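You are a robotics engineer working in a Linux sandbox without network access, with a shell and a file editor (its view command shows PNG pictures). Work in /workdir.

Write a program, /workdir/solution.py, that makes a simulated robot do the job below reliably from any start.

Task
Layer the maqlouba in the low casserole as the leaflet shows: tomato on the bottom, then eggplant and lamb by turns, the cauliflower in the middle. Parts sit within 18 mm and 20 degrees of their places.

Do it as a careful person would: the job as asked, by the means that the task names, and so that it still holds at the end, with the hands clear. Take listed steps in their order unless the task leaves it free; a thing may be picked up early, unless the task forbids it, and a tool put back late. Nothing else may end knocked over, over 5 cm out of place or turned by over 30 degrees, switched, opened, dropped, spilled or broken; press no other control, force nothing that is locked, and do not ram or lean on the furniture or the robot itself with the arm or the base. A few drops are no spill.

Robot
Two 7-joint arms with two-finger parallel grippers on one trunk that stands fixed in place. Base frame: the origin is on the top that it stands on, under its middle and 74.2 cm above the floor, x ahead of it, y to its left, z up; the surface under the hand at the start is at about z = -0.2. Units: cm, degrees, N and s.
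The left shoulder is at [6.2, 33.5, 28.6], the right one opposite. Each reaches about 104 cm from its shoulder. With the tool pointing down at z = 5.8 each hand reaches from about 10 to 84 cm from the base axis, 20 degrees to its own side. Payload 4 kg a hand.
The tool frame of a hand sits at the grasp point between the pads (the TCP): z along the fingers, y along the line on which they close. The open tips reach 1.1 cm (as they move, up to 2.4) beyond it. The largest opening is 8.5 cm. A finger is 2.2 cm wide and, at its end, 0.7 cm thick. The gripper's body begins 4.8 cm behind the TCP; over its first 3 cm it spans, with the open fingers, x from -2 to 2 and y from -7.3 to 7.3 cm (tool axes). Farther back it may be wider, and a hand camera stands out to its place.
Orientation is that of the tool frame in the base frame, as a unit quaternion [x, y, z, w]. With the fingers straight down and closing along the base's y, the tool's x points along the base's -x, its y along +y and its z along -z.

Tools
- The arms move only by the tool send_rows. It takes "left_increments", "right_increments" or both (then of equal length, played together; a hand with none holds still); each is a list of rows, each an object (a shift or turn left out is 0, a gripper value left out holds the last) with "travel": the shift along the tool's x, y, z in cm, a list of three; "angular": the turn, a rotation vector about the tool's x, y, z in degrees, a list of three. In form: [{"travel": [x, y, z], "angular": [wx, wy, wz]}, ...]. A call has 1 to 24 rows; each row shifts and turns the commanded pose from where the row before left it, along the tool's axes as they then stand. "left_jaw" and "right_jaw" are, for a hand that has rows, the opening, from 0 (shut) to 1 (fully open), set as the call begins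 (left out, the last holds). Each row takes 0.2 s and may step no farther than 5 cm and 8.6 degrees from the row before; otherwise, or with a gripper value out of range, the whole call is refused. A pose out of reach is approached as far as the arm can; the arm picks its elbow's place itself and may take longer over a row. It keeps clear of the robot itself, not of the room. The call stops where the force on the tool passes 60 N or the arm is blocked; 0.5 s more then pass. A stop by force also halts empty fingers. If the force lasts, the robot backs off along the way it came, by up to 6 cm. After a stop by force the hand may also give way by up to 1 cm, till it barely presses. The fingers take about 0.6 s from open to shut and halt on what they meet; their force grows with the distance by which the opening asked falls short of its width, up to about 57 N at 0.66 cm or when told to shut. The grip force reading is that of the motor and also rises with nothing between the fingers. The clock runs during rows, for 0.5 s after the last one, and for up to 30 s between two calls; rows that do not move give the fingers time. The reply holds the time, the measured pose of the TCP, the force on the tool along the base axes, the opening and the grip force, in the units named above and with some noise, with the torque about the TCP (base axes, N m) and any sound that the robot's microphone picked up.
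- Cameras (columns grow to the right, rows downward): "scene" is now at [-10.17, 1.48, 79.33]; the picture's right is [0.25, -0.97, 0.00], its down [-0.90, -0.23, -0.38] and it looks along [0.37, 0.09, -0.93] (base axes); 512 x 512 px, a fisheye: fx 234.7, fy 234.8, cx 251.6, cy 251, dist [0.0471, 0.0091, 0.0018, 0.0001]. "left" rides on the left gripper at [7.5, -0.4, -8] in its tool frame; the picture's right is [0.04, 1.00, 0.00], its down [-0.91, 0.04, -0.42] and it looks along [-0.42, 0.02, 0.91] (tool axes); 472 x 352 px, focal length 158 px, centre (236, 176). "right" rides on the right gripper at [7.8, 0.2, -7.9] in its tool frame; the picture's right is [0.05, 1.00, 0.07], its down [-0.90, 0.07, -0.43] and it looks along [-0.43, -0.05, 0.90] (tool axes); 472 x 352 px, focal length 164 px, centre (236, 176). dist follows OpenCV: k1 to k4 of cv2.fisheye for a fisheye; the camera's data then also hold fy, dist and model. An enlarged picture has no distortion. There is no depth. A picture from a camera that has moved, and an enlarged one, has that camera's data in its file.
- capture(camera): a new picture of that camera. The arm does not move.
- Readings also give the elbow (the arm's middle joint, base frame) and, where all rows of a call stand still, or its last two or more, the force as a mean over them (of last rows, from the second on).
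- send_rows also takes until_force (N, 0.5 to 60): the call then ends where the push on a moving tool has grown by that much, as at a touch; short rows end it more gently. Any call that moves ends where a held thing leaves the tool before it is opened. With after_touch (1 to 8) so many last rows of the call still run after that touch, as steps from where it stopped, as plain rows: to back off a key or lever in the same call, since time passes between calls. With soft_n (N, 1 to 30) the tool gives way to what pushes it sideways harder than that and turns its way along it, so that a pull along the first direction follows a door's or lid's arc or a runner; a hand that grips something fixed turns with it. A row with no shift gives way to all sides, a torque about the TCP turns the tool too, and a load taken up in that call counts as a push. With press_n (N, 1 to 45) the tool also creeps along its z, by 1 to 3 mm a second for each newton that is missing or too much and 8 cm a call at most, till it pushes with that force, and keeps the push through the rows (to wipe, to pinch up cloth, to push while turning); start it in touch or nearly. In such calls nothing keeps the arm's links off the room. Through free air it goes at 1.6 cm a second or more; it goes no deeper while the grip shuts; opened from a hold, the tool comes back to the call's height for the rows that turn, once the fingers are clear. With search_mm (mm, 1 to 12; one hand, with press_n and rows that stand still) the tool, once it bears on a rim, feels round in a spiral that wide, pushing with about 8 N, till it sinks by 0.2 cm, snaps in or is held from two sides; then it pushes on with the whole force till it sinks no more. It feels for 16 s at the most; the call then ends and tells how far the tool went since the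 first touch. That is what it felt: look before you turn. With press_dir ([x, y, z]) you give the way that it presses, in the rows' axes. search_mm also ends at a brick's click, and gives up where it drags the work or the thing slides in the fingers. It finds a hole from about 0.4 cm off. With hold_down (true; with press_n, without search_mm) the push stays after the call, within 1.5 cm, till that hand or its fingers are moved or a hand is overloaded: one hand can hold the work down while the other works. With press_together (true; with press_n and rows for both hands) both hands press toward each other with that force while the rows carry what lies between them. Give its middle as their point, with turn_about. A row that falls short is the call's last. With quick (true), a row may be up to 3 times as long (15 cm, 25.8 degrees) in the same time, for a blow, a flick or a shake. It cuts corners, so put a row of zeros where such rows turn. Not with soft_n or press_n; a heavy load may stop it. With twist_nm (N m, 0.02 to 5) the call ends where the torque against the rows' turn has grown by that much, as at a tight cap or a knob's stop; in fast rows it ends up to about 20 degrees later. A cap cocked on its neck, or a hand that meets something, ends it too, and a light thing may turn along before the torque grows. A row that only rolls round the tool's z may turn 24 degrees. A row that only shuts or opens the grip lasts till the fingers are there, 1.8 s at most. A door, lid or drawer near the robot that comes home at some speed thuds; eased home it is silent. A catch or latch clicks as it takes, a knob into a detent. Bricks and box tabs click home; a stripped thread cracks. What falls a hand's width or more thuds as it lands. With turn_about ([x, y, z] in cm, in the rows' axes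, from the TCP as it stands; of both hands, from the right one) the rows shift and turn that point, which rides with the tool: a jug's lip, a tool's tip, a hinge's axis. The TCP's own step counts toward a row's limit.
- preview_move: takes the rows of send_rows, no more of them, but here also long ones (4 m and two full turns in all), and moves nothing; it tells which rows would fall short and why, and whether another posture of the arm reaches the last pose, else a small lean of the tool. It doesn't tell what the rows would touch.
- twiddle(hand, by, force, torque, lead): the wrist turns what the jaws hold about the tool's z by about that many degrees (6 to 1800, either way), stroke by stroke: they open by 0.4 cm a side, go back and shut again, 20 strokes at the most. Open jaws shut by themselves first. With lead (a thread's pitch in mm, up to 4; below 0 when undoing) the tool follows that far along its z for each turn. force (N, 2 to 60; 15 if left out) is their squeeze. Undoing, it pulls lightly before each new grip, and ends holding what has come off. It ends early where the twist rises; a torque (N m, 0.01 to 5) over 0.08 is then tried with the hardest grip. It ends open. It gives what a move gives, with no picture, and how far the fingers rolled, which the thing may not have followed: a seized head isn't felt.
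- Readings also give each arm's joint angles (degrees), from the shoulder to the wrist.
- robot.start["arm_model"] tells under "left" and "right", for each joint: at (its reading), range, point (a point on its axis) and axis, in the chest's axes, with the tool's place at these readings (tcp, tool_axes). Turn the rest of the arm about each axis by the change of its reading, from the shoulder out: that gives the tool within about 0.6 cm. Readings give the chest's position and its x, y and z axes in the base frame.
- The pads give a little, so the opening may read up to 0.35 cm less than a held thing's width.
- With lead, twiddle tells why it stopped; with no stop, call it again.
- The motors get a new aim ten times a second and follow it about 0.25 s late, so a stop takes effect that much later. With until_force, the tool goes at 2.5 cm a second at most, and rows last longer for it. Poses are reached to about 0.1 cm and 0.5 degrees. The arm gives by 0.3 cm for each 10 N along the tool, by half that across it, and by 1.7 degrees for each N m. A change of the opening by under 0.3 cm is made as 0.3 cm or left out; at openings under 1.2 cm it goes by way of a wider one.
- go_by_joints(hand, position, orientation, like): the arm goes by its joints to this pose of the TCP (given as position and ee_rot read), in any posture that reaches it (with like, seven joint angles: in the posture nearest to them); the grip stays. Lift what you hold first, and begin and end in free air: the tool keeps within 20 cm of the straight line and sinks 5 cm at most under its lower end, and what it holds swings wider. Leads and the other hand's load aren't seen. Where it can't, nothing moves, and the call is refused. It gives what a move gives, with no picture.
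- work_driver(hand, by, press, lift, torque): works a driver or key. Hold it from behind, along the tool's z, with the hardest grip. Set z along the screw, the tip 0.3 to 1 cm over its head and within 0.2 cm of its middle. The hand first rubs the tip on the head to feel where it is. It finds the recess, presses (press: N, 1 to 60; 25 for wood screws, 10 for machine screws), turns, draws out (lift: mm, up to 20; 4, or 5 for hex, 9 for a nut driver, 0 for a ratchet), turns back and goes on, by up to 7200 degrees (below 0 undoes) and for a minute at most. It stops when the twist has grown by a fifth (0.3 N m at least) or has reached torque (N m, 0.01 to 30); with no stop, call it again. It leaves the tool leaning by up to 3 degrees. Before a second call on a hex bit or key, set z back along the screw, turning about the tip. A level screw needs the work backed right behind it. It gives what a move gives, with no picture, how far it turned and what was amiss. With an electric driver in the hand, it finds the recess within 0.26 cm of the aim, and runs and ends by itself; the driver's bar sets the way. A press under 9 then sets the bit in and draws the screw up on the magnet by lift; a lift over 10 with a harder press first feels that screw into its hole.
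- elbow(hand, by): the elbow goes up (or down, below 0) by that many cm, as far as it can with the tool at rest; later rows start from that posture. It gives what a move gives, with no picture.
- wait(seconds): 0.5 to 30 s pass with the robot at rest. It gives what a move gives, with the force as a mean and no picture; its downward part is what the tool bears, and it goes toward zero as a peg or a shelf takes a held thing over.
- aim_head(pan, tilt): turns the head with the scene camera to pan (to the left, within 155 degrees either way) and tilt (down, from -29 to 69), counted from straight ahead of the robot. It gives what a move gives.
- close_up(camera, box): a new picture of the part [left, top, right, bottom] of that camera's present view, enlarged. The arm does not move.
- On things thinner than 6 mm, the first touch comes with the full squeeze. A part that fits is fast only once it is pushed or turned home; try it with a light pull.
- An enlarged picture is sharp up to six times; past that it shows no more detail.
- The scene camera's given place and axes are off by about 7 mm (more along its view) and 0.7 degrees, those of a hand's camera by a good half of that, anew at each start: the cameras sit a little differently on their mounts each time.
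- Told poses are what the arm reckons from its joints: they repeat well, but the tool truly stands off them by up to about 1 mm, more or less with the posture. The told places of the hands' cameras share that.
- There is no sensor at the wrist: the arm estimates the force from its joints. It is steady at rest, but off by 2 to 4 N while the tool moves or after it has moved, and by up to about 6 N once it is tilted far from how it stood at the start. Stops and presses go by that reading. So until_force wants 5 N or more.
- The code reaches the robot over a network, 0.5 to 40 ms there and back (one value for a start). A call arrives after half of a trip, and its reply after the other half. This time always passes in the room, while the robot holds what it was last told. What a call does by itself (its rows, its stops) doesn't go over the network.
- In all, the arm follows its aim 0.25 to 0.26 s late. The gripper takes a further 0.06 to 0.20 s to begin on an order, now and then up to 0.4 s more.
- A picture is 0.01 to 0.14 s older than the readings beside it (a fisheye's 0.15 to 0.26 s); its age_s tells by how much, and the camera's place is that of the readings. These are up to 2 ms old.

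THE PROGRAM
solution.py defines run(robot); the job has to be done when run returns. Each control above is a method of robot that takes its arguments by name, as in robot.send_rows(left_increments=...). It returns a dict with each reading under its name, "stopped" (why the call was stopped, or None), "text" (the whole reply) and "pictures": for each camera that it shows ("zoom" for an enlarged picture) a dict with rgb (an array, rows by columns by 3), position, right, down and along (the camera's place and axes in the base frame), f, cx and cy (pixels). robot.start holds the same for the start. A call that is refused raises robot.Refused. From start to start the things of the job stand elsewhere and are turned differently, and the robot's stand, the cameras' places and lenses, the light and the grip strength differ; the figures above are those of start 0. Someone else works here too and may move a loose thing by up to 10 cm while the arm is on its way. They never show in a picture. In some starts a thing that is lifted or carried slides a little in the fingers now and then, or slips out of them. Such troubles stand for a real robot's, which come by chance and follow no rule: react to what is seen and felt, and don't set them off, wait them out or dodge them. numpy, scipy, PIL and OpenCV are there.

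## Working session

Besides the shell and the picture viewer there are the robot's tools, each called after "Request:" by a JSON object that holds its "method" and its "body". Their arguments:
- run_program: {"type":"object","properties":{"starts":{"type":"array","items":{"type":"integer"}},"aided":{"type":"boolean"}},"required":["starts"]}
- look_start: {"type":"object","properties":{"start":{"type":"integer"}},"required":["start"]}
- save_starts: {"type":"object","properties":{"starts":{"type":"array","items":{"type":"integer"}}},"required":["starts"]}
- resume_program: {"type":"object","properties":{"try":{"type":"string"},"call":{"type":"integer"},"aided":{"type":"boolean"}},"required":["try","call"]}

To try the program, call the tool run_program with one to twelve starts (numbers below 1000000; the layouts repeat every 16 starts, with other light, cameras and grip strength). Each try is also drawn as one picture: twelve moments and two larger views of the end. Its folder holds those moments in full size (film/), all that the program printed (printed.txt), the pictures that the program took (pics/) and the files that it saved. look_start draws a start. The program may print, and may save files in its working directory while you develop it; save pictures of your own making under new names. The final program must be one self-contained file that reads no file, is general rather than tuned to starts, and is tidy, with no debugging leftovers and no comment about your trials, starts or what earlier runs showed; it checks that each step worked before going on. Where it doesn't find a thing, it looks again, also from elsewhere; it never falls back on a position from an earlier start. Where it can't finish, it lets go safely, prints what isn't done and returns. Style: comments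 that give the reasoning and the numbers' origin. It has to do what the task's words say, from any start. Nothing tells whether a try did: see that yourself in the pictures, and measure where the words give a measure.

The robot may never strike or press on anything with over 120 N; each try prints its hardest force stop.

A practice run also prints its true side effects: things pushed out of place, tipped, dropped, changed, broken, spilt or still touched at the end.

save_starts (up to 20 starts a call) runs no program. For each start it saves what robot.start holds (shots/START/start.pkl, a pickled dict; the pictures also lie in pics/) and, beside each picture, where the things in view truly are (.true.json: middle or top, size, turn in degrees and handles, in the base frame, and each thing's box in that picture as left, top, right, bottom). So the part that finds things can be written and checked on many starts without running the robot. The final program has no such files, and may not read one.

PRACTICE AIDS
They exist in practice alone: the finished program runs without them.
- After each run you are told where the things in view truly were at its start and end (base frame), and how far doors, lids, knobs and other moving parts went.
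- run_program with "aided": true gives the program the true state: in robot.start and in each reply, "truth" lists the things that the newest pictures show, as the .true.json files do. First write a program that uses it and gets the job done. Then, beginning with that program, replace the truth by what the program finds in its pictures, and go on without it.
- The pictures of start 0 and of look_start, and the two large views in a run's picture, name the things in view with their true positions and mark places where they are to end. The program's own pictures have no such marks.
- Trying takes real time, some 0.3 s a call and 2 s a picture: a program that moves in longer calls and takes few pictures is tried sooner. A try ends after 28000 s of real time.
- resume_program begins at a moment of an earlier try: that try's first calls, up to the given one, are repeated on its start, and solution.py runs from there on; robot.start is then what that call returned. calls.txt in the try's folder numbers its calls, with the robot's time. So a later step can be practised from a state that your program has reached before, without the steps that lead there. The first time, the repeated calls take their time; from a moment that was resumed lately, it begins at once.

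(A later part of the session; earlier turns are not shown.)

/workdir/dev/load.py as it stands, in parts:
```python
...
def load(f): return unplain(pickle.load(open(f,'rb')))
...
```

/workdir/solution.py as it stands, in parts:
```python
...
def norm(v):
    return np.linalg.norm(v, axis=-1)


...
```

Request:
{"method": "run_program", "body": {"starts": [168,169,170,171,172,173,174,175]}}

```text
start 168: the program ran to its end; ended at 812 s after 529 calls; force stops 0; side effects: none; picture: runs/060_start168/film.png
truly, at the start (base frame, cm): low casserole middle [36.0, -3.7, 3.7], turned -96.0 degrees; tomato slice middle [39.1, -31.8, 1.3], turned 78.0 degrees; tomato slice middle [13.8, -18.5, 0.1], turned 143.0 degrees; tomato slice middle [50.7, -32.4, 1.3], turned -14.0 degrees; tomato slice middle [37.8, -53.6, 0.1], turned -25.0 degrees; tomato slice middle [43.7, -38.8, 1.3], turned 69.0 degrees; tomato slice middle [16.8, -40.8, 0.1], turned 122.0 degrees; tomato slice middle [48.6, -45.2, 1.3], turned -141.0 degrees; eggplant slice middle [43.1, 23.9, 1.5], turned -40.0 degrees; lamb chunk middle [17.0, 22.9, 1.1], turned 1.0 degrees; eggplant slice middle [15.4, 15.0, 0.3], turned 74.0 degrees; lamb chunk middle [29.7, 33.2, 1.1], turned -158.0 degrees; eggplant slice middle [40.0, 33.6, 0.3], turned 123.0 degrees; lamb chunk middle [50.7, 21.6, 1.1], turned 36.0 degrees; cauliflower floret middle [24.0, 15.1, 2.4], turned 49.0 degrees; small serving board middle [33.2, 19.0, 0.1], turned -83.0 degrees
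truly, at the end (base frame, cm): low casserole middle [36.0, -3.7, 3.7], turned -96.0 degrees; tomato slice middle [42.2, -0.5, 0.6], turned 120.0 degrees; tomato slice middle [36.9, 3.2, 0.6], turned 58.0 degrees; tomato slice middle [41.6, -8.0, 0.6], turned -52.0 degrees; tomato slice middle [35.7, -10.6, 0.6], turned -43.0 degrees; tomato slice middle [36.0, -3.7, 0.6], turned 92.0 degrees; tomato slice middle [30.2, 0.1, 0.6], turned 119.0 degrees; tomato slice middle [29.6, -6.2, 0.6], turned -134.0 degrees; eggplant slice middle [42.2, -4.4, 2.0], turned -45.0 degrees; lamb chunk middle [30.2, -3.2, 2.8], turned 84.0 degrees; eggplant slice middle [32.0, -9.2, 2.0], turned 128.0 degrees; lamb chunk middle [39.3, 0.9, 2.8], turned 144.0 degrees; eggplant slice middle [33.2, 2.3, 2.0], turned 102.0 degrees; lamb chunk middle [38.3, -9.2, 2.8], turned 24.0 degrees; cauliflower floret middle [36.0, -3.8, 2.9], turned 59.0 degrees; small serving board middle [33.2, 19.0, 0.1], turned -83.0 degrees
Trying again: stopped in row 1 (right hand): the held thing left the tool; the commanded pose is now the measured one.
Trying again: the tomato isn't where it was.

start 169: the program ran to its end; ended at 870 s after 537 calls; force stops 0; side effects: none; picture: runs/060_start169/film.png
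truly, at the start (base frame, cm): low casserole middle [29.0, -21.2, 3.4], turned -89.0 degrees; tomato slice middle [0.5, -43.2, -0.2], turned -73.0 degrees; tomato slice middle [16.5, -39.7, 0.9], turned -123.0 degrees; tomato slice middle [37.2, -53.1, 0.9], turned 133.0 degrees; tomato slice middle [30.8, -47.1, 0.9], turned 114.0 degrees; tomato slice middle [34.0, -62.5, 0.9], turned 29.0 degrees; tomato slice middle [39.8, -39.6, 0.9], turned 147.0 degrees; tomato slice middle [45.0, -54.9, 0.9], turned -91.0 degrees; eggplant slice middle [9.5, 8.1, 0.5], turned -111.0 degrees; lamb chunk middle [29.9, 17.1, 0.8], turned -95.0 degrees; eggplant slice middle [11.6, -2.0, 0.8], turned -57.0 degrees; lamb chunk middle [14.7, 17.4, 0.8], turned 92.0 degrees; eggplant slice middle [37.1, 15.0, 0.7], turned -63.0 degrees; lamb chunk middle [27.2, -0.1, 1.9], turned -168.0 degrees; cauliflower floret middle [8.3, -10.9, 0.8], turned 117.0 degrees; leaflet middle [56.0, -20.7, 12.4], turned -89.0 degrees
truly, at the end (base frame, cm): low casserole middle [29.0, -21.2, 3.4], turned -89.0 degrees; tomato slice middle [22.4, -18.0, 0.3], turned 20.0 degrees; tomato slice middle [22.7, -24.7, 0.3], turned -95.0 degrees; tomato slice middle [28.9, -21.3, 0.3], turned -105.0 degrees; tomato slice middle [29.0, -14.1, 0.3], turned 68.0 degrees; tomato slice middle [29.6, -28.1, 0.3], turned 3.0 degrees; tomato slice middle [35.1, -25.0, 0.3], turned 86.0 degrees; tomato slice middle [34.9, -17.1, 0.3], turned -102.0 degrees; eggplant slice middle [25.3, -15.5, 1.7], turned -140.0 degrees; lamb chunk middle [32.1, -26.2, 2.5], turned -148.0 degrees; eggplant slice middle [25.9, -27.0, 1.7], turned -10.0 degrees; lamb chunk middle [23.1, -21.2, 2.5], turned -87.0 degrees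; eggplant slice middle [35.6, -21.1, 1.7], turned -62.0 degrees; lamb chunk middle [32.3, -15.3, 2.5], turned 151.0 degrees; cauliflower floret middle [29.5, -21.3, 2.6], turned 93.0 degrees; white cutting board middle [30.8, -49.9, -0.3], turned -86.0 degrees

start 170: the program ran to its end; ended at 779 s after 492 calls; force stops 0; side effects: none; picture: runs/060_start170/film.png
truly, at the start (base frame, cm): low casserole middle [44.8, -22.8, 3.6], turned -58.0 degrees; tomato slice middle [35.9, -46.1, 0.4], turned -22.0 degrees; tomato slice middle [42.1, -57.1, 0.4], turned 78.0 degrees; tomato slice middle [58.7, -69.0, 0.4], turned -9.0 degrees; tomato slice middle [79.3, -52.2, 1.2], turned 77.0 degrees; tomato slice middle [61.5, -40.8, 1.6], turned -126.0 degrees; tomato slice middle [20.3, -2.5, 1.6], turned -149.0 degrees; tomato slice middle [77.0, -39.4, 1.6], turned 172.0 degrees; eggplant slice middle [8.6, -12.9, 0.5], turned -122.0 degrees; lamb chunk middle [23.0, -19.5, 2.5], turned 41.0 degrees; eggplant slice middle [70.1, -30.8, 1.7], turned -80.0 degrees; lamb chunk middle [26.8, -12.7, 2.5], turned 38.0 degrees; eggplant slice middle [35.3, 11.0, 0.5], turned 162.0 degrees; lamb chunk middle [16.2, 3.2, 1.2], turned -175.0 degrees; cauliflower floret middle [35.9, 0.6, 2.6], turned -97.0 degrees; small serving board middle [26.3, -6.1, 0.4], turned -47.0 degrees
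truly, at the end (base frame, cm): low casserole middle [44.7, -22.8, 3.6], turned -58.0 degrees; tomato slice middle [38.4, -23.3, 0.8], turned 56.0 degrees; tomato slice middle [41.6, -17.3, 0.8], turned 107.0 degrees; tomato slice middle [48.2, -28.1, 0.8], turned 10.0 degrees; tomato slice middle [41.4, -28.5, 0.8], turned 16.0 degrees; tomato slice middle [50.8, -23.0, 0.8], turned -37.0 degrees; tomato slice middle [44.6, -22.7, 0.8], turned -147.0 degrees; tomato slice middle [47.4, -17.2, 0.8], turned -124.0 degrees; eggplant slice middle [44.8, -28.9, 2.1], turned -60.0 degrees; lamb chunk middle [40.1, -25.4, 2.8], turned -60.0 degrees; eggplant slice middle [49.9, -19.7, 2.1], turned -93.0 degrees; lamb chunk middle [49.3, -25.3, 2.8], turned 60.0 degrees; eggplant slice middle [39.7, -20.1, 2.1], turned 148.0 degrees; lamb chunk middle [44.5, -17.7, 2.8], turned -177.0 degrees; cauliflower floret middle [44.9, -22.8, 2.9], turned 55.0 degrees

start 171: the program ran to its end; ended at 810 s after 514 calls; force stops 0; side effects: none; picture: runs/060_start171/film.png
truly, at the start (base frame, cm): low casserole middle [38.2, -28.3, 3.4], turned -88.0 degrees; tomato slice middle [9.2, -43.5, 0.0], turned 136.0 degrees; tomato slice middle [48.8, -46.8, 1.2], turned -94.0 degrees; tomato slice middle [29.3, -78.6, 0.0], turned 45.0 degrees; tomato slice middle [13.7, -55.7, 0.0], turned 78.0 degrees; tomato slice middle [45.9, -69.2, 1.2], turned 74.0 degrees; tomato slice middle [41.5, -56.3, 1.2], turned -99.0 degrees; tomato slice middle [30.3, -57.6, 1.2], turned 163.0 degrees; eggplant slice middle [31.4, 10.1, 0.2], turned -148.0 degrees; lamb chunk middle [26.8, -2.1, 2.1], turned 34.0 degrees; eggplant slice middle [51.7, 0.4, 0.2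], turned -82.0 degrees; lamb chunk middle [17.5, -11.0, 0.9], turned 162.0 degrees; eggplant slice middle [47.5, -10.9, 1.4], turned -64.0 degrees; lamb chunk middle [20.1, 2.0, 0.9], turned 2.0 degrees; cauliflower floret middle [43.0, 10.8, 1.0], turned 160.0 degrees; white cutting board middle [40.7, -57.1, 0.0], turned -89.0 degrees
truly, at the end (base frame, cm): low casserole middle [38.2, -28.3, 3.4], turned -88.0 degrees; tomato slice middle [44.2, -31.8, 0.5], turned -29.0 degrees; tomato slice middle [38.7, -34.9, 0.5], turned -88.0 degrees; tomato slice middle [32.5, -31.8, 0.5], turned 15.0 degrees; tomato slice middle [38.2, -21.7, 0.5], turned 107.0 degrees; tomato slice middle [32.4, -25.6, 0.5], turned 20.0 degrees; tomato slice middle [38.2, -28.4, 0.5], turned -82.0 degrees; tomato slice middle [43.5, -24.6, 0.5], turned -177.0 degrees; eggplant slice middle [34.9, -23.3, 1.8], turned -116.0 degrees; lamb chunk middle [41.3, -33.1, 2.5], turned 33.0 degrees; eggplant slice middle [35.3, -33.8, 1.8], turned -34.0 degrees; lamb chunk middle [32.9, -28.5, 2.5], turned 93.0 degrees; eggplant slice middle [44.2, -28.1, 1.8], turned -61.0 degrees; lamb chunk middle [40.8, -23.3, 2.5], turned -29.0 degrees; cauliflower floret middle [38.3, -28.3, 2.6], turned 149.0 degrees; white cutting board middle [40.7, -57.1, 0.0], turned -89.0 degrees
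Trying again: the cauliflower isn't where it was.

start 172: the program ran to its end; ended at 844 s after 543 calls; force stops 0; side effects: none; picture: runs/060_start172/film.png
truly, at the start (base frame, cm): low casserole middle [31.9, 0.2, 3.9], turned -81.0 degrees; tomato slice middle [56.8, -27.5, 0.4], turned 54.0 degrees; tomato slice middle [31.7, -47.3, 0.4], turned 164.0 degrees; tomato slice middle [23.2, -37.1, 1.6], turned -104.0 degrees; tomato slice middle [28.2, 17.1, 1.6], turned -148.0 degrees; tomato slice middle [43.0, -41.4, 1.6], turned -85.0 degrees; tomato slice middle [40.3, -25.1, 1.6], turned -72.0 degrees; tomato slice middle [21.6, -29.1, 1.3], turned 15.0 degrees; eggplant slice middle [55.2, 29.6, 0.5], turned -168.0 degrees; lamb chunk middle [24.6, 37.1, 1.3], turned 1.0 degrees; eggplant slice middle [35.0, 26.3, 1.8], turned 150.0 degrees; lamb chunk middle [13.1, 14.5, 1.3], turned -159.0 degrees; eggplant slice middle [33.7, -19.3, 1.8], turned 103.0 degrees; lamb chunk middle [26.3, 29.7, 2.6], turned 142.0 degrees; cauliflower floret middle [15.3, 32.8, 1.4], turned -118.0 degrees; leaflet middle [60.2, 2.8, 13.0], turned -83.0 degrees
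truly, at the end (base frame, cm): low casserole middle [31.9, 0.2, 3.9], turned -81.0 degrees; tomato slice middle [25.6, 2.4, 0.9], turned 109.0 degrees; tomato slice middle [26.4, -3.8, 0.9], turned 155.0 degrees; tomato slice middle [38.2, -2.8, 0.9], turned -8.0 degrees; tomato slice middle [31.2, 6.9, 0.9], turned 173.0 degrees; tomato slice middle [33.3, -6.5, 0.9], turned -73.0 degrees; tomato slice middle [31.9, 0.4, 0.9], turned -78.0 degrees; tomato slice middle [37.4, 4.5, 0.9], turned -170.0 degrees; eggplant slice middle [38.5, 1.1, 2.2], turned -115.0 degrees; lamb chunk middle [34.0, 5.6, 3.1], turned -22.0 degrees; eggplant slice middle [27.9, 5.1, 2.2], turned 39.0 degrees; lamb chunk middle [35.5, -4.2, 3.1], turned -143.0 degrees; eggplant slice middle [29.7, -5.7, 2.2], turned 82.0 degrees; lamb chunk middle [26.0, -0.7, 3.1], turned 100.0 degrees; cauliflower floret middle [32.0, -0.2, 3.1], turned 162.0 degrees; white cutting board middle [35.3, -29.1, 0.4], turned -93.0 degrees

start 173: the program ran to its end; ended at 865 s after 562 calls; force stops 0; side effects: none; picture: runs/060_start173/film.png
truly, at the start (base frame, cm): low casserole middle [32.3, -15.1, 3.1], turned -79.0 degrees; tomato slice middle [23.1, -41.7, 1.0], turned -76.0 degrees; tomato slice middle [32.1, -42.1, 1.0], turned 34.0 degrees; tomato slice middle [10.1, -23.1, -0.3], turned 2.0 degrees; tomato slice middle [40.9, -39.9, 1.0], turned -85.0 degrees; tomato slice middle [33.2, -52.6, 1.0], turned 8.0 degrees; eggplant slice middle [16.3, 11.9, -0.1], turned 157.0 degrees; lamb chunk middle [35.9, 1.7, 1.9], turned 107.0 degrees; eggplant slice middle [27.3, 15.3, 1.1], turned -37.0 degrees; lamb chunk middle [26.6, 4.6, 1.9], turned -15.0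 degrees; eggplant slice middle [38.6, 22.7, -0.1], turned -83.0 degrees; lamb chunk middle [11.3, -5.6, 0.7], turned 88.0 degrees; cauliflower floret middle [48.2, 14.0, 0.7], turned -126.0 degrees; leaflet middle [60.2, -15.4, 12.4], turned -92.0 degrees; white cutting board middle [32.6, -48.6, -0.2], turned -92.0 degrees; small serving board middle [32.6, 8.0, -0.2], turned -92.0 degrees
truly, at the end (base frame, cm): low casserole middle [32.3, -15.1, 3.1], turned -79.0 degrees; tomato slice middle [26.0, -13.2, 0.2], turned -93.0 degrees; tomato slice middle [37.2, -10.5, 0.2], turned -142.0 degrees; tomato slice middle [26.8, -19.8, 0.2], turned 41.0 degrees; tomato slice middle [31.4, -8.6, 0.2], turned 29.0 degrees; tomato slice middle [38.4, -17.5, 0.2], turned 31.0 degrees; tomato slice middle [33.9, -21.6, 0.2], turned -67.0 degrees; tomato slice middle [32.4, -15.0, 0.2], turned 5.0 degrees; eggplant slice middle [38.4, -13.8, 1.5], turned 154.0 degrees; lamb chunk middle [35.8, -19.3, 2.3], turned 41.0 degrees; eggplant slice middle [30.4, -20.9, 1.5], turned -70.0 degrees; lamb chunk middle [34.2, -9.6, 2.3], turned -21.0 degrees; eggplant slice middle [28.1, -10.5, 1.5], turned -86.0 degrees; lamb chunk middle [26.1, -16.4, 2.3], turned 102.0 degrees; cauliflower floret middle [32.0, -15.2, 2.4], turned 155.0 degrees; white cutting board middle [32.6, -48.6, -0.2], turned -92.0 degrees
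Trying again: the tomato isn't where it was.
Trying again: stopped in row 10 (right hand): the held thing left the tool; the commanded pose is now the measured one.
Trying again: the tomato isn't in the fingers.

start 174: the program ran to its end; ended at 881 s after 559 calls; force stops 0; side effects: none; picture: runs/060_start174/film.png
truly, at the start (base frame, cm): low casserole middle [37.5, 8.4, 4.1], turned -93.0 degrees; tomato slice middle [39.6, 38.3, 1.6], turned 45.0 degrees; tomato slice middle [14.6, -12.8, 0.4], turned 79.0 degrees; tomato slice middle [16.4, -36.7, 0.4], turned -120.0 degrees; tomato slice middle [28.0, -14.6, 1.6], turned -81.0 degrees; tomato slice middle [32.2, -32.1, 1.6], turned 161.0 degrees; tomato slice middle [44.8, -14.0, 1.6], turned -72.0 degrees; tomato slice middle [48.8, -27.3, 1.6], turned 91.0 degrees; eggplant slice middle [49.7, 45.4, 0.6], turned 81.0 degrees; lamb chunk middle [19.7, 39.9, 1.4], turned -118.0 degrees; eggplant slice middle [18.4, 32.0, 0.6], turned -15.0 degrees; lamb chunk middle [56.3, 38.9, 1.4], turned -85.0 degrees; eggplant slice middle [39.3, -24.7, 1.7], turned 104.0 degrees; lamb chunk middle [37.3, 44.8, 1.4], turned 179.0 degrees; cauliflower floret middle [27.1, 46.3, 1.5], turned -3.0 degrees; leaflet middle [64.7, 7.4, 13.0], turned -93.0 degrees
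truly, at the end (base frame, cm): low casserole middle [37.5, 8.4, 4.1], turned -93.0 degrees; tomato slice middle [38.3, 15.6, 0.9], turned 24.0 degrees; tomato slice middle [31.4, 12.2, 0.9], turned -43.0 degrees; tomato slice middle [44.0, 11.9, 0.9], turned 44.0 degrees; tomato slice middle [31.2, 5.6, 0.9], turned -87.0 degrees; tomato slice middle [43.4, 4.3, 0.9], turned -113.0 degrees; tomato slice middle [37.5, 8.4, 0.9], turned -75.0 degrees; tomato slice middle [37.4, 1.4, 0.9], turned 91.0 degrees; eggplant slice middle [34.6, 14.7, 2.4], turned 93.0 degrees; lamb chunk middle [40.8, 13.5, 3.2], turned -34.0 degrees; eggplant slice middle [33.9, 3.0, 2.4], turned -18.0 degrees; lamb chunk middle [31.3, 8.8, 3.2], turned -95.0 degrees; eggplant slice middle [44.1, 8.1, 2.4], turned 100.0 degrees; lamb chunk middle [40.4, 3.1, 3.2], turned -155.0 degrees; cauliflower floret middle [37.8, 8.6, 3.3], turned 70.0 degrees; white cutting board middle [35.7, -21.1, 0.4], turned -97.0 degrees
Trying again: stopped in row 1 (right hand): the held thing left the tool; the commanded pose is now the measured one.
Trying again: the lamb isn't where it was.

start 175: the program ran to its end; ended at 819 s after 529 calls; force stops 0; side effects: none; picture: runs/060_start175/film.png
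truly, at the start (base frame, cm): low casserole middle [32.9, 0.8, 3.9], turned -80.0 degrees; tomato slice middle [25.5, -28.1, 1.6], turned -148.0 degrees; tomato slice middle [16.4, -33.8, 0.4], turned -95.0 degrees; tomato slice middle [29.0, 32.9, 1.6], turned -58.0 degrees; tomato slice middle [6.4, -14.4, 0.4], turned 129.0 degrees; tomato slice middle [36.4, -47.0, 0.4], turned -93.0 degrees; tomato slice middle [22.4, 29.9, 1.6], turned 57.0 degrees; tomato slice middle [45.2, -34.5, 1.6], turned 9.0 degrees; eggplant slice middle [35.9, -22.8, 1.7], turned -104.0 degrees; lamb chunk middle [30.7, 21.7, 2.6], turned 4.0 degrees; eggplant slice middle [39.1, 21.0, 1.7], turned 55.0 degrees; lamb chunk middle [46.9, 20.2, 2.6], turned -152.0 degrees; eggplant slice middle [45.6, -25.1, 1.7], turned -124.0 degrees; lamb chunk middle [15.9, 18.4, 1.3], turned 70.0 degrees; cauliflower floret middle [51.2, 33.1, 1.4], turned -71.0 degrees; leaflet middle [63.1, 1.6, 13.0], turned -88.0 degrees
truly, at the end (base frame, cm): low casserole middle [32.9, 0.8, 3.9], turned -80.0 degrees; tomato slice middle [27.5, -3.3, 0.9], turned -141.0 degrees; tomato slice middle [39.5, -1.7, 0.9], turned 77.0 degrees; tomato slice middle [32.0, 7.6, 0.9], turned -81.0 degrees; tomato slice middle [26.2, 3.1, 0.9], turned 81.0 degrees; tomato slice middle [34.6, -5.8, 0.9], turned -95.0 degrees; tomato slice middle [38.2, 5.4, 0.9], turned -96.0 degrees; tomato slice middle [32.9, 0.8, 0.9], turned 4.0 degrees; eggplant slice middle [30.8, -5.2, 2.3], turned -109.0 degrees; lamb chunk middle [36.6, -3.7, 3.1], turned 40.0 degrees; eggplant slice middle [28.7, 5.8, 2.3], turned 50.0 degrees; lamb chunk middle [35.0, 6.3, 3.1], turned 160.0 degrees; eggplant slice middle [39.4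, 2.0, 2.3], turned -131.0 degrees; lamb chunk middle [27.1, -0.2, 3.1], turned 99.0 degrees; cauliflower floret middle [33.0, 0.7, 3.1], turned 14.0 degrees; white cutting board middle [35.7, -27.0, 0.4], turned -86.0 degrees
Trying again: the tomato isn't where it was.
Trying again: stopped in row 1 (left hand): the held thing left the tool; the commanded pose is now the measured one.
Trying again: stopped in row 1 (left hand): the held thing left the tool; the commanded pose is now the measured one.
```

```bash
cd /workdir && cat > dev/endcheck.py <<'EOF'
import numpy as np, json, glob
D = {
160:"34.5 -5.5 -87|40.7 -8.9 28.2 -2.5 35.1 -12.6 28.4 -9.0 40.2 -1.4 34.6 -5.5 34.2 1.7|31.4 -11.5 30.9 -0.1 41.1 -5.0|28.7 -5.7 -87 37.2 -0.1 153 37.7 -10.2 -149|34.5 -5.6",
161:"39.2 -27.9 -91|33.1 -30.8 33.1 -24.5 39.5 -34.6 39.2 -27.9 45.0 -24.4 39.6 -21.1 44.8 -31.6|45.4 -28.0 35.8 -33.3 36.3 -22.3|42.0 -32.7 -151 33.8 -27.8 88 42.0 -23.0 150|39.4 -27.9",
162:"34.9 -9.9 -103|36.6 -3.3 40.9 -7.7 29.9 -5.7 28.5 -11.6 33.7 -16.5 39.7 -14.6 34.9 -9.9|30.6 -14.5 33.1 -3.7 41.0 -11.3|29.5 -8.5 74 38.8 -5.6 138 36.5 -15.1 -161|35.0 -9.8",
163:"36.1 -4.3 -85|42.6 -7.4 41.9 0.0 37.0 -11.1 29.8 -1.6 30.1 -8.2 36.1 -4.2 35.9 2.9|33.3 -10.5 32.3 1.1 42.5 -3.9|39.5 -9.2 35 38.6 0.8 155 30.4 -4.7 -86|36.2 -4.3",
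164:"29.4 -16.5 -95|30.3 -9.5 35.5 -13.7 23.0 -19.3 23.4 -12.7 29.3 -23.6 35.1 -20.8 29.6 -16.5|25.7 -22.0 36.3 -17.2 26.6 -10.3|22.9 -16.0 86 32.8 -11.4 -36 32.1 -21.7 -154|29.6 -16.4",
165:"34.6 -5.0 -94|35.4 1.9 40.4 -9.1 40.8 -1.7 28.5 -0.7 34.4 -11.9 34.6 -4.9 28.2 -7.7|41.1 -5.4 30.9 -10.4 31.7 1.1|38.0 0.1 -36 28.9 -4.7 82 37.4 -10.7 24|34.6 -4.9",
166:"32.2 2.9 -72|27.6 -1.9 36.8 8.3 38.9 1.3 25.4 4.0 30.3 9.5 34.7 -3.5 32.3 3.0|30.9 -3.4 27.4 7.6 38.3 5.0|26.6 1.1 109 36.7 -0.6 -134 33.5 8.9 167|32.5 2.8",
167:"30.4 -10.1 -75|35.2 -4.7 29.0 -3.2 37.4 -12.3 23.5 -8.6 25.1 -15.1 32.5 -16.9 30.6 -10.2|28.9 -16.8 36.8 -8.5 25.9 -5.4|32.1 -4.2 166 24.6 -11.7 -76 34.7 -14.5 -137|30.8 -10.2",
168:"36.0 -3.7 -96|42.2 -0.5 36.9 3.2 41.6 -8.0 35.7 -10.6 36.0 -3.7 30.2 0.1 29.6 -6.2|42.2 -4.4 32.0 -9.2 33.2 2.3|30.2 -3.2 84 39.3 0.9 144 38.3 -9.2 24|36.0 -3.8",
169:"29.0 -21.2 -89|22.4 -18.0 22.7 -24.7 28.9 -21.3 29.0 -14.1 29.6 -28.1 35.1 -25.0 34.9 -17.1|25.3 -15.5 25.9 -27.0 35.6 -21.1|32.1 -26.2 -148 23.1 -21.2 -87 32.3 -15.3 151|29.5 -21.3",
170:"44.7 -22.8 -58|38.4 -23.3 41.6 -17.3 48.2 -28.1 41.4 -28.5 50.8 -23.0 44.6 -22.7 47.4 -17.2|44.8 -28.9 49.9 -19.7 39.7 -20.1|40.1 -25.4 -60 49.3 -25.3 60 44.5 -17.7 -177|44.9 -22.8",
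171:"38.2 -28.3 -88|44.2 -31.8 38.7 -34.9 32.5 -31.8 38.2 -21.7 32.4 -25.6 38.2 -28.4 43.5 -24.6|34.9 -23.3 35.3 -33.8 44.2 -28.1|41.3 -33.1 33 32.9 -28.5 93 40.8 -23.3 -29|38.3 -28.3",
172:"31.9 0.2 -81|25.6 2.4 26.4 -3.8 38.2 -2.8 31.2 6.9 33.3 -6.5 31.9 0.4 37.4 4.5|38.5 1.1 27.9 5.1 29.7 -5.7|34.0 5.6 -22 35.5 -4.2 -143 26.0 -0.7 100|32.0 -0.2",
173:"32.3 -15.1 -79|26.0 -13.2 37.2 -10.5 26.8 -19.8 31.4 -8.6 38.4 -17.5 33.9 -21.6 32.4 -15.0|38.4 -13.8 30.4 -20.9 28.1 -10.5|35.8 -19.3 41 34.2 -9.6 -21 26.1 -16.4 102|32.0 -15.2",
174:"37.5 8.4 -93|38.3 15.6 31.4 12.2 44.0 11.9 31.2 5.6 43.4 4.3 37.5 8.4 37.4 1.4|34.6 14.7 33.9 3.0 44.1 8.1|40.8 13.5 -34 31.3 8.8 -95 40.4 3.1 -155|37.8 8.6",
175:"32.9 0.8 -80|27.5 -3.3 39.5 -1.7 32.0 7.6 26.2 3.1 34.6 -5.8 38.2 5.4 32.9 0.8|30.8 -5.2 28.7 5.8 39.4 2.0|36.6 -3.7 40 35.0 6.3 160 27.1 -0.2 99|33.0 0.7",
}
def scale_of(k):
    for d in glob.glob('shots/*'):
        if int(d.split('/')[1]) % 16 == k % 16:
            for f in glob.glob(d+'/pics/*.true.json'):
                j = json.load(open(f)); j = j if isinstance(j, list) else next(v for v in j.values() if isinstance(v, list))
                for t in j:
                    if 'tomato' in t['name']: return max(t['size'])/5.51
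h = lambda a: np.array([np.cos(np.radians(a)), np.sin(np.radians(a))])
for k, s in D.items():
    p, t, e, l, c = [np.array(x.split(), float) for x in s.split('|')]
    R = 12.75*scale_of(k); far = p[2]+90; o = p[:2]
    def worst(P, places):
        d = np.linalg.norm(P[:, None]-np.array(places), axis=2); assert len(set(d.argmin(1))) == len(P); return d.min(1).max()*10, d.argmin(1)
    wt,_ = worst(t.reshape(-1,2), [o]+[o+.546*R*h(far+a) for a in range(30,360,60)])
    we,_ = worst(e.reshape(-1,2), [o+.513*R*h(far+a) for a in (0,120,240)])
    l = l.reshape(-1,3); wl,i = worst(l[:,:2], [o+.476*R*h(far+a) for a in (60,180,300)])
    ang = np.abs((l[:,2]-(far+np.array([60,180,300])[i]-90)+90)%180-90).max()
    print(k, f'scale {R/12.75:.2f}  worst mm: tomato {wt:.0f} eggplant {we:.0f} lamb {wl:.0f} floret {np.linalg.norm(c-o)*10:.0f}; lamb turn {ang:.0f}')
EOF
python dev/endcheck.py; grep -l 'Not done\|Stopping' runs/059_*/printed.txt runs/060_*/printed.txt; ls runs/060_start175/pics | tail -6; cmp solution.py /tmp/solution_final_059.py && cmp solution.py runs/060_start175/solution.py && echo same
```

```text
160 scale 1.00  worst mm: tomato 4 eggplant 2 lamb 4 floret 1; lamb turn 2
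161 scale 0.98  worst mm: tomato 4 eggplant 2 lamb 5 floret 2; lamb turn 1
162 scale 0.96  worst mm: tomato 5 eggplant 2 lamb 4 floret 1; lamb turn 3
163 scale 1.00  worst mm: tomato 5 eggplant 3 lamb 4 floret 1; lamb turn 1
164 scale 1.02  worst mm: tomato 5 eggplant 3 lamb 4 floret 2; lamb turn 1
165 scale 1.00  worst mm: tomato 5 eggplant 2 lamb 4 floret 1; lamb turn 4
166 scale 0.98  worst mm: tomato 4 eggplant 4 lamb 5 floret 3; lamb turn 2
167 scale 1.02  worst mm: tomato 4 eggplant 4 lamb 2 floret 4; lamb turn 2
168 scale 1.00  worst mm: tomato 4 eggplant 3 lamb 4 floret 1; lamb turn 0
169 scale 1.02  worst mm: tomato 5 eggplant 3 lamb 6 floret 5; lamb turn 2
170 scale 0.91  worst mm: tomato 5 eggplant 3 lamb 4 floret 2; lamb turn 2
171 scale 0.93  worst mm: tomato 6 eggplant 2 lamb 3 floret 1; lamb turn 1
172 scale 0.98  worst mm: tomato 6 eggplant 3 lamb 3 floret 4; lamb turn 2
173 scale 0.94  worst mm: tomato 7 eggplant 2 lamb 6 floret 3; lamb turn 2
174 scale 1.02  worst mm: tomato 5 eggplant 4 lamb 2 floret 4; lamb turn 2
175 scale 1.00  worst mm: tomato 6 eggplant 2 lamb 2 floret 1; lamb turn 1
571_zoom.json
571_zoom.png
576_zoom.json
576_zoom.png
579_zoom.json
579_zoom.png
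same
```

```bash
cd /workdir && python - <<'EOF'
import glob
from PIL import Image, ImageDraw
ds=sorted(glob.glob('runs/059_*')+glob.glob('runs/060_*'))
M=Image.new('RGB',(4*360,4*300))
for i,d in enumerate(ds):
    fs=sorted(glob.glob(d+'/pics/*.png')+glob.glob(d+'/pics/*.jpg'), key=lambda f:int(f.split('/')[-1].split('_')[0]))
    im=Image.open(fs[-1]).convert('RGB'); im.thumbnail((360,300))
    ImageDraw.Draw(im).text((4,4),d[-3:]+' '+fs[-1].split('/')[-1],fill=(255,255,0))
    M.paste(im,((i%4)*360,(i//4)*300))
M.save('v/ends.png')
EOF
for d in runs/059_* runs/060_*; do echo $d $(grep -c -i thud $d/calls.txt) $(grep -c "left the tool" $d/printed.txt) $(grep -c "isn't in the fingers" $d/printed.txt); done; head -c 600 runs/059_start165/calls.txt
```

```text
runs/059_start160 0 0 0
runs/059_start161 0 3 0
runs/059_start162 0 0 0
runs/059_start163 0 2 1
runs/059_start164 0 1 1
runs/059_start165 0 0 0
runs/059_start166 0 1 1
runs/059_start167 0 1 0
runs/060_start168 0 1 0
runs/060_start169 0 0 0
runs/060_start170 0 0 0
runs/060_start171 0 0 0
runs/060_start172 0 0 0
runs/060_start173 0 1 1
runs/060_start174 0 1 0
runs/060_start175 0 2 0
1 5.3 s send_rows
2 6.4 s send_rows
3 10.3 s send_rows
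4 15.6 s send_rows
5 16.9 s send_rows
6 20.7 s send_rows
7 21.9 s aim_head
8 21.9 s capture
9 23.6 s close_up
10 23.6 s close_up
11 23.6 s close_up
12 23.6 s close_up
13 23.6 s close_up
14 23.6 s close_up
15 23.6 s close_up
16 23.6 s close_up
17 23.7 s close_up
18 23.7 s close_up
19 25.6 s send_rows
20 34.4 s send_rows
21 52.9 s send_rows
22 52.9 s close_up
23 57.0 s send_rows
24 58.0 s elbow
25 58.0 s close_up
26 62.2 s send_rows
27 62.2 s close_up
28 66.3 s send_rows
29 66.3 s close_up
30 70.4 s send_rows
31 70.4 s close_up
32 72.9 s sen
```

View /workdir/v/ends.png

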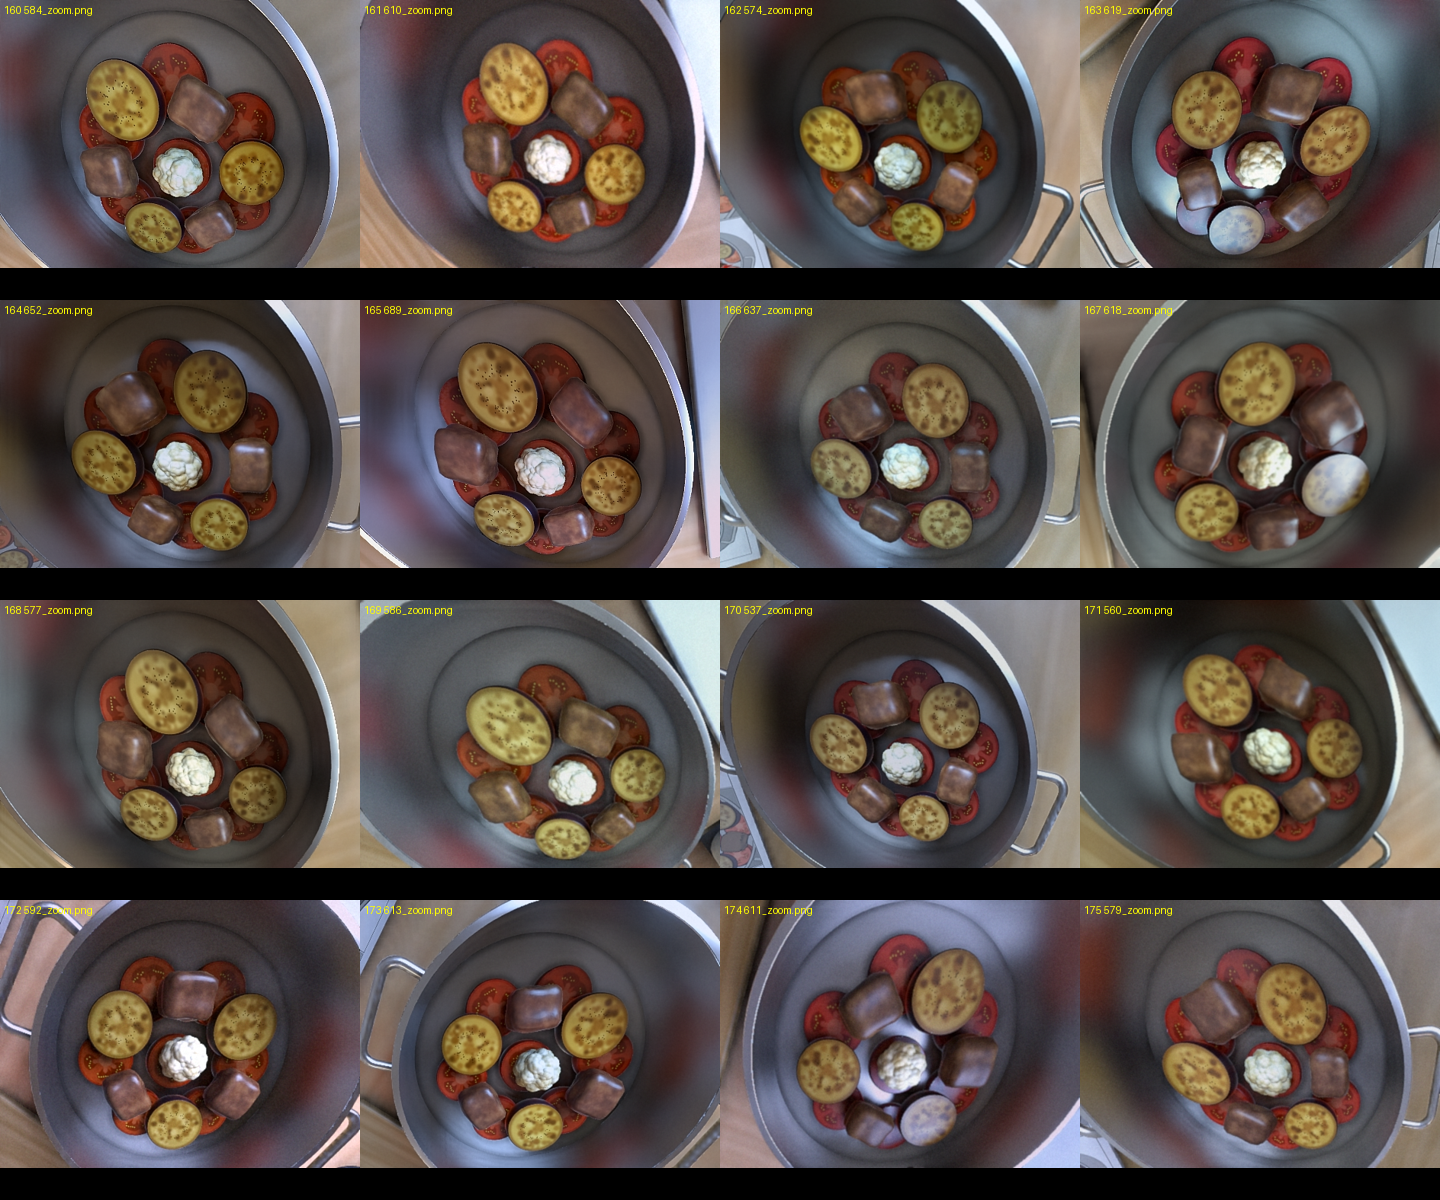

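View /workdir/runs/060_start175/film.png

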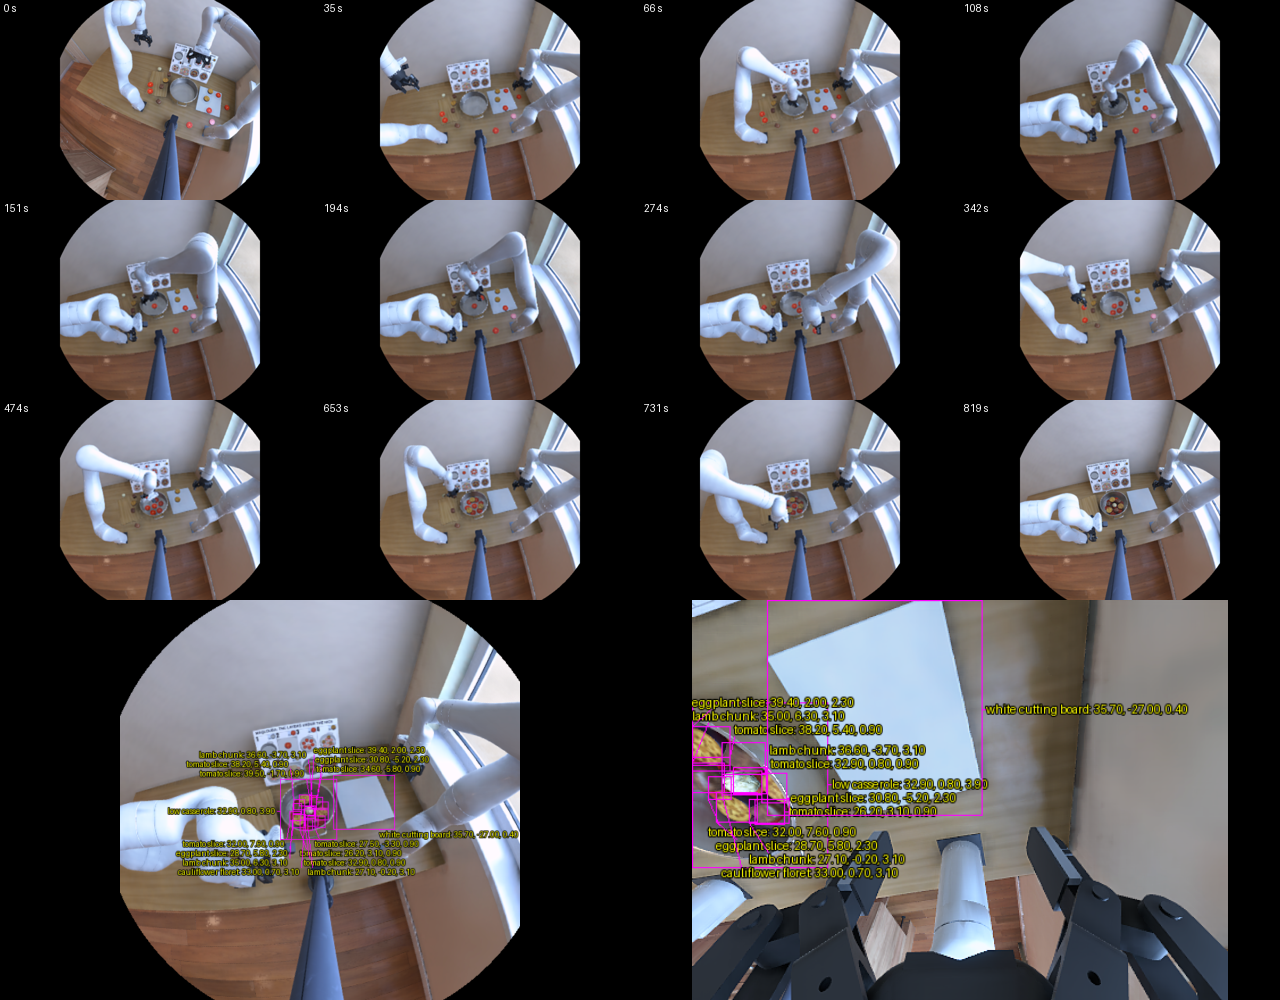

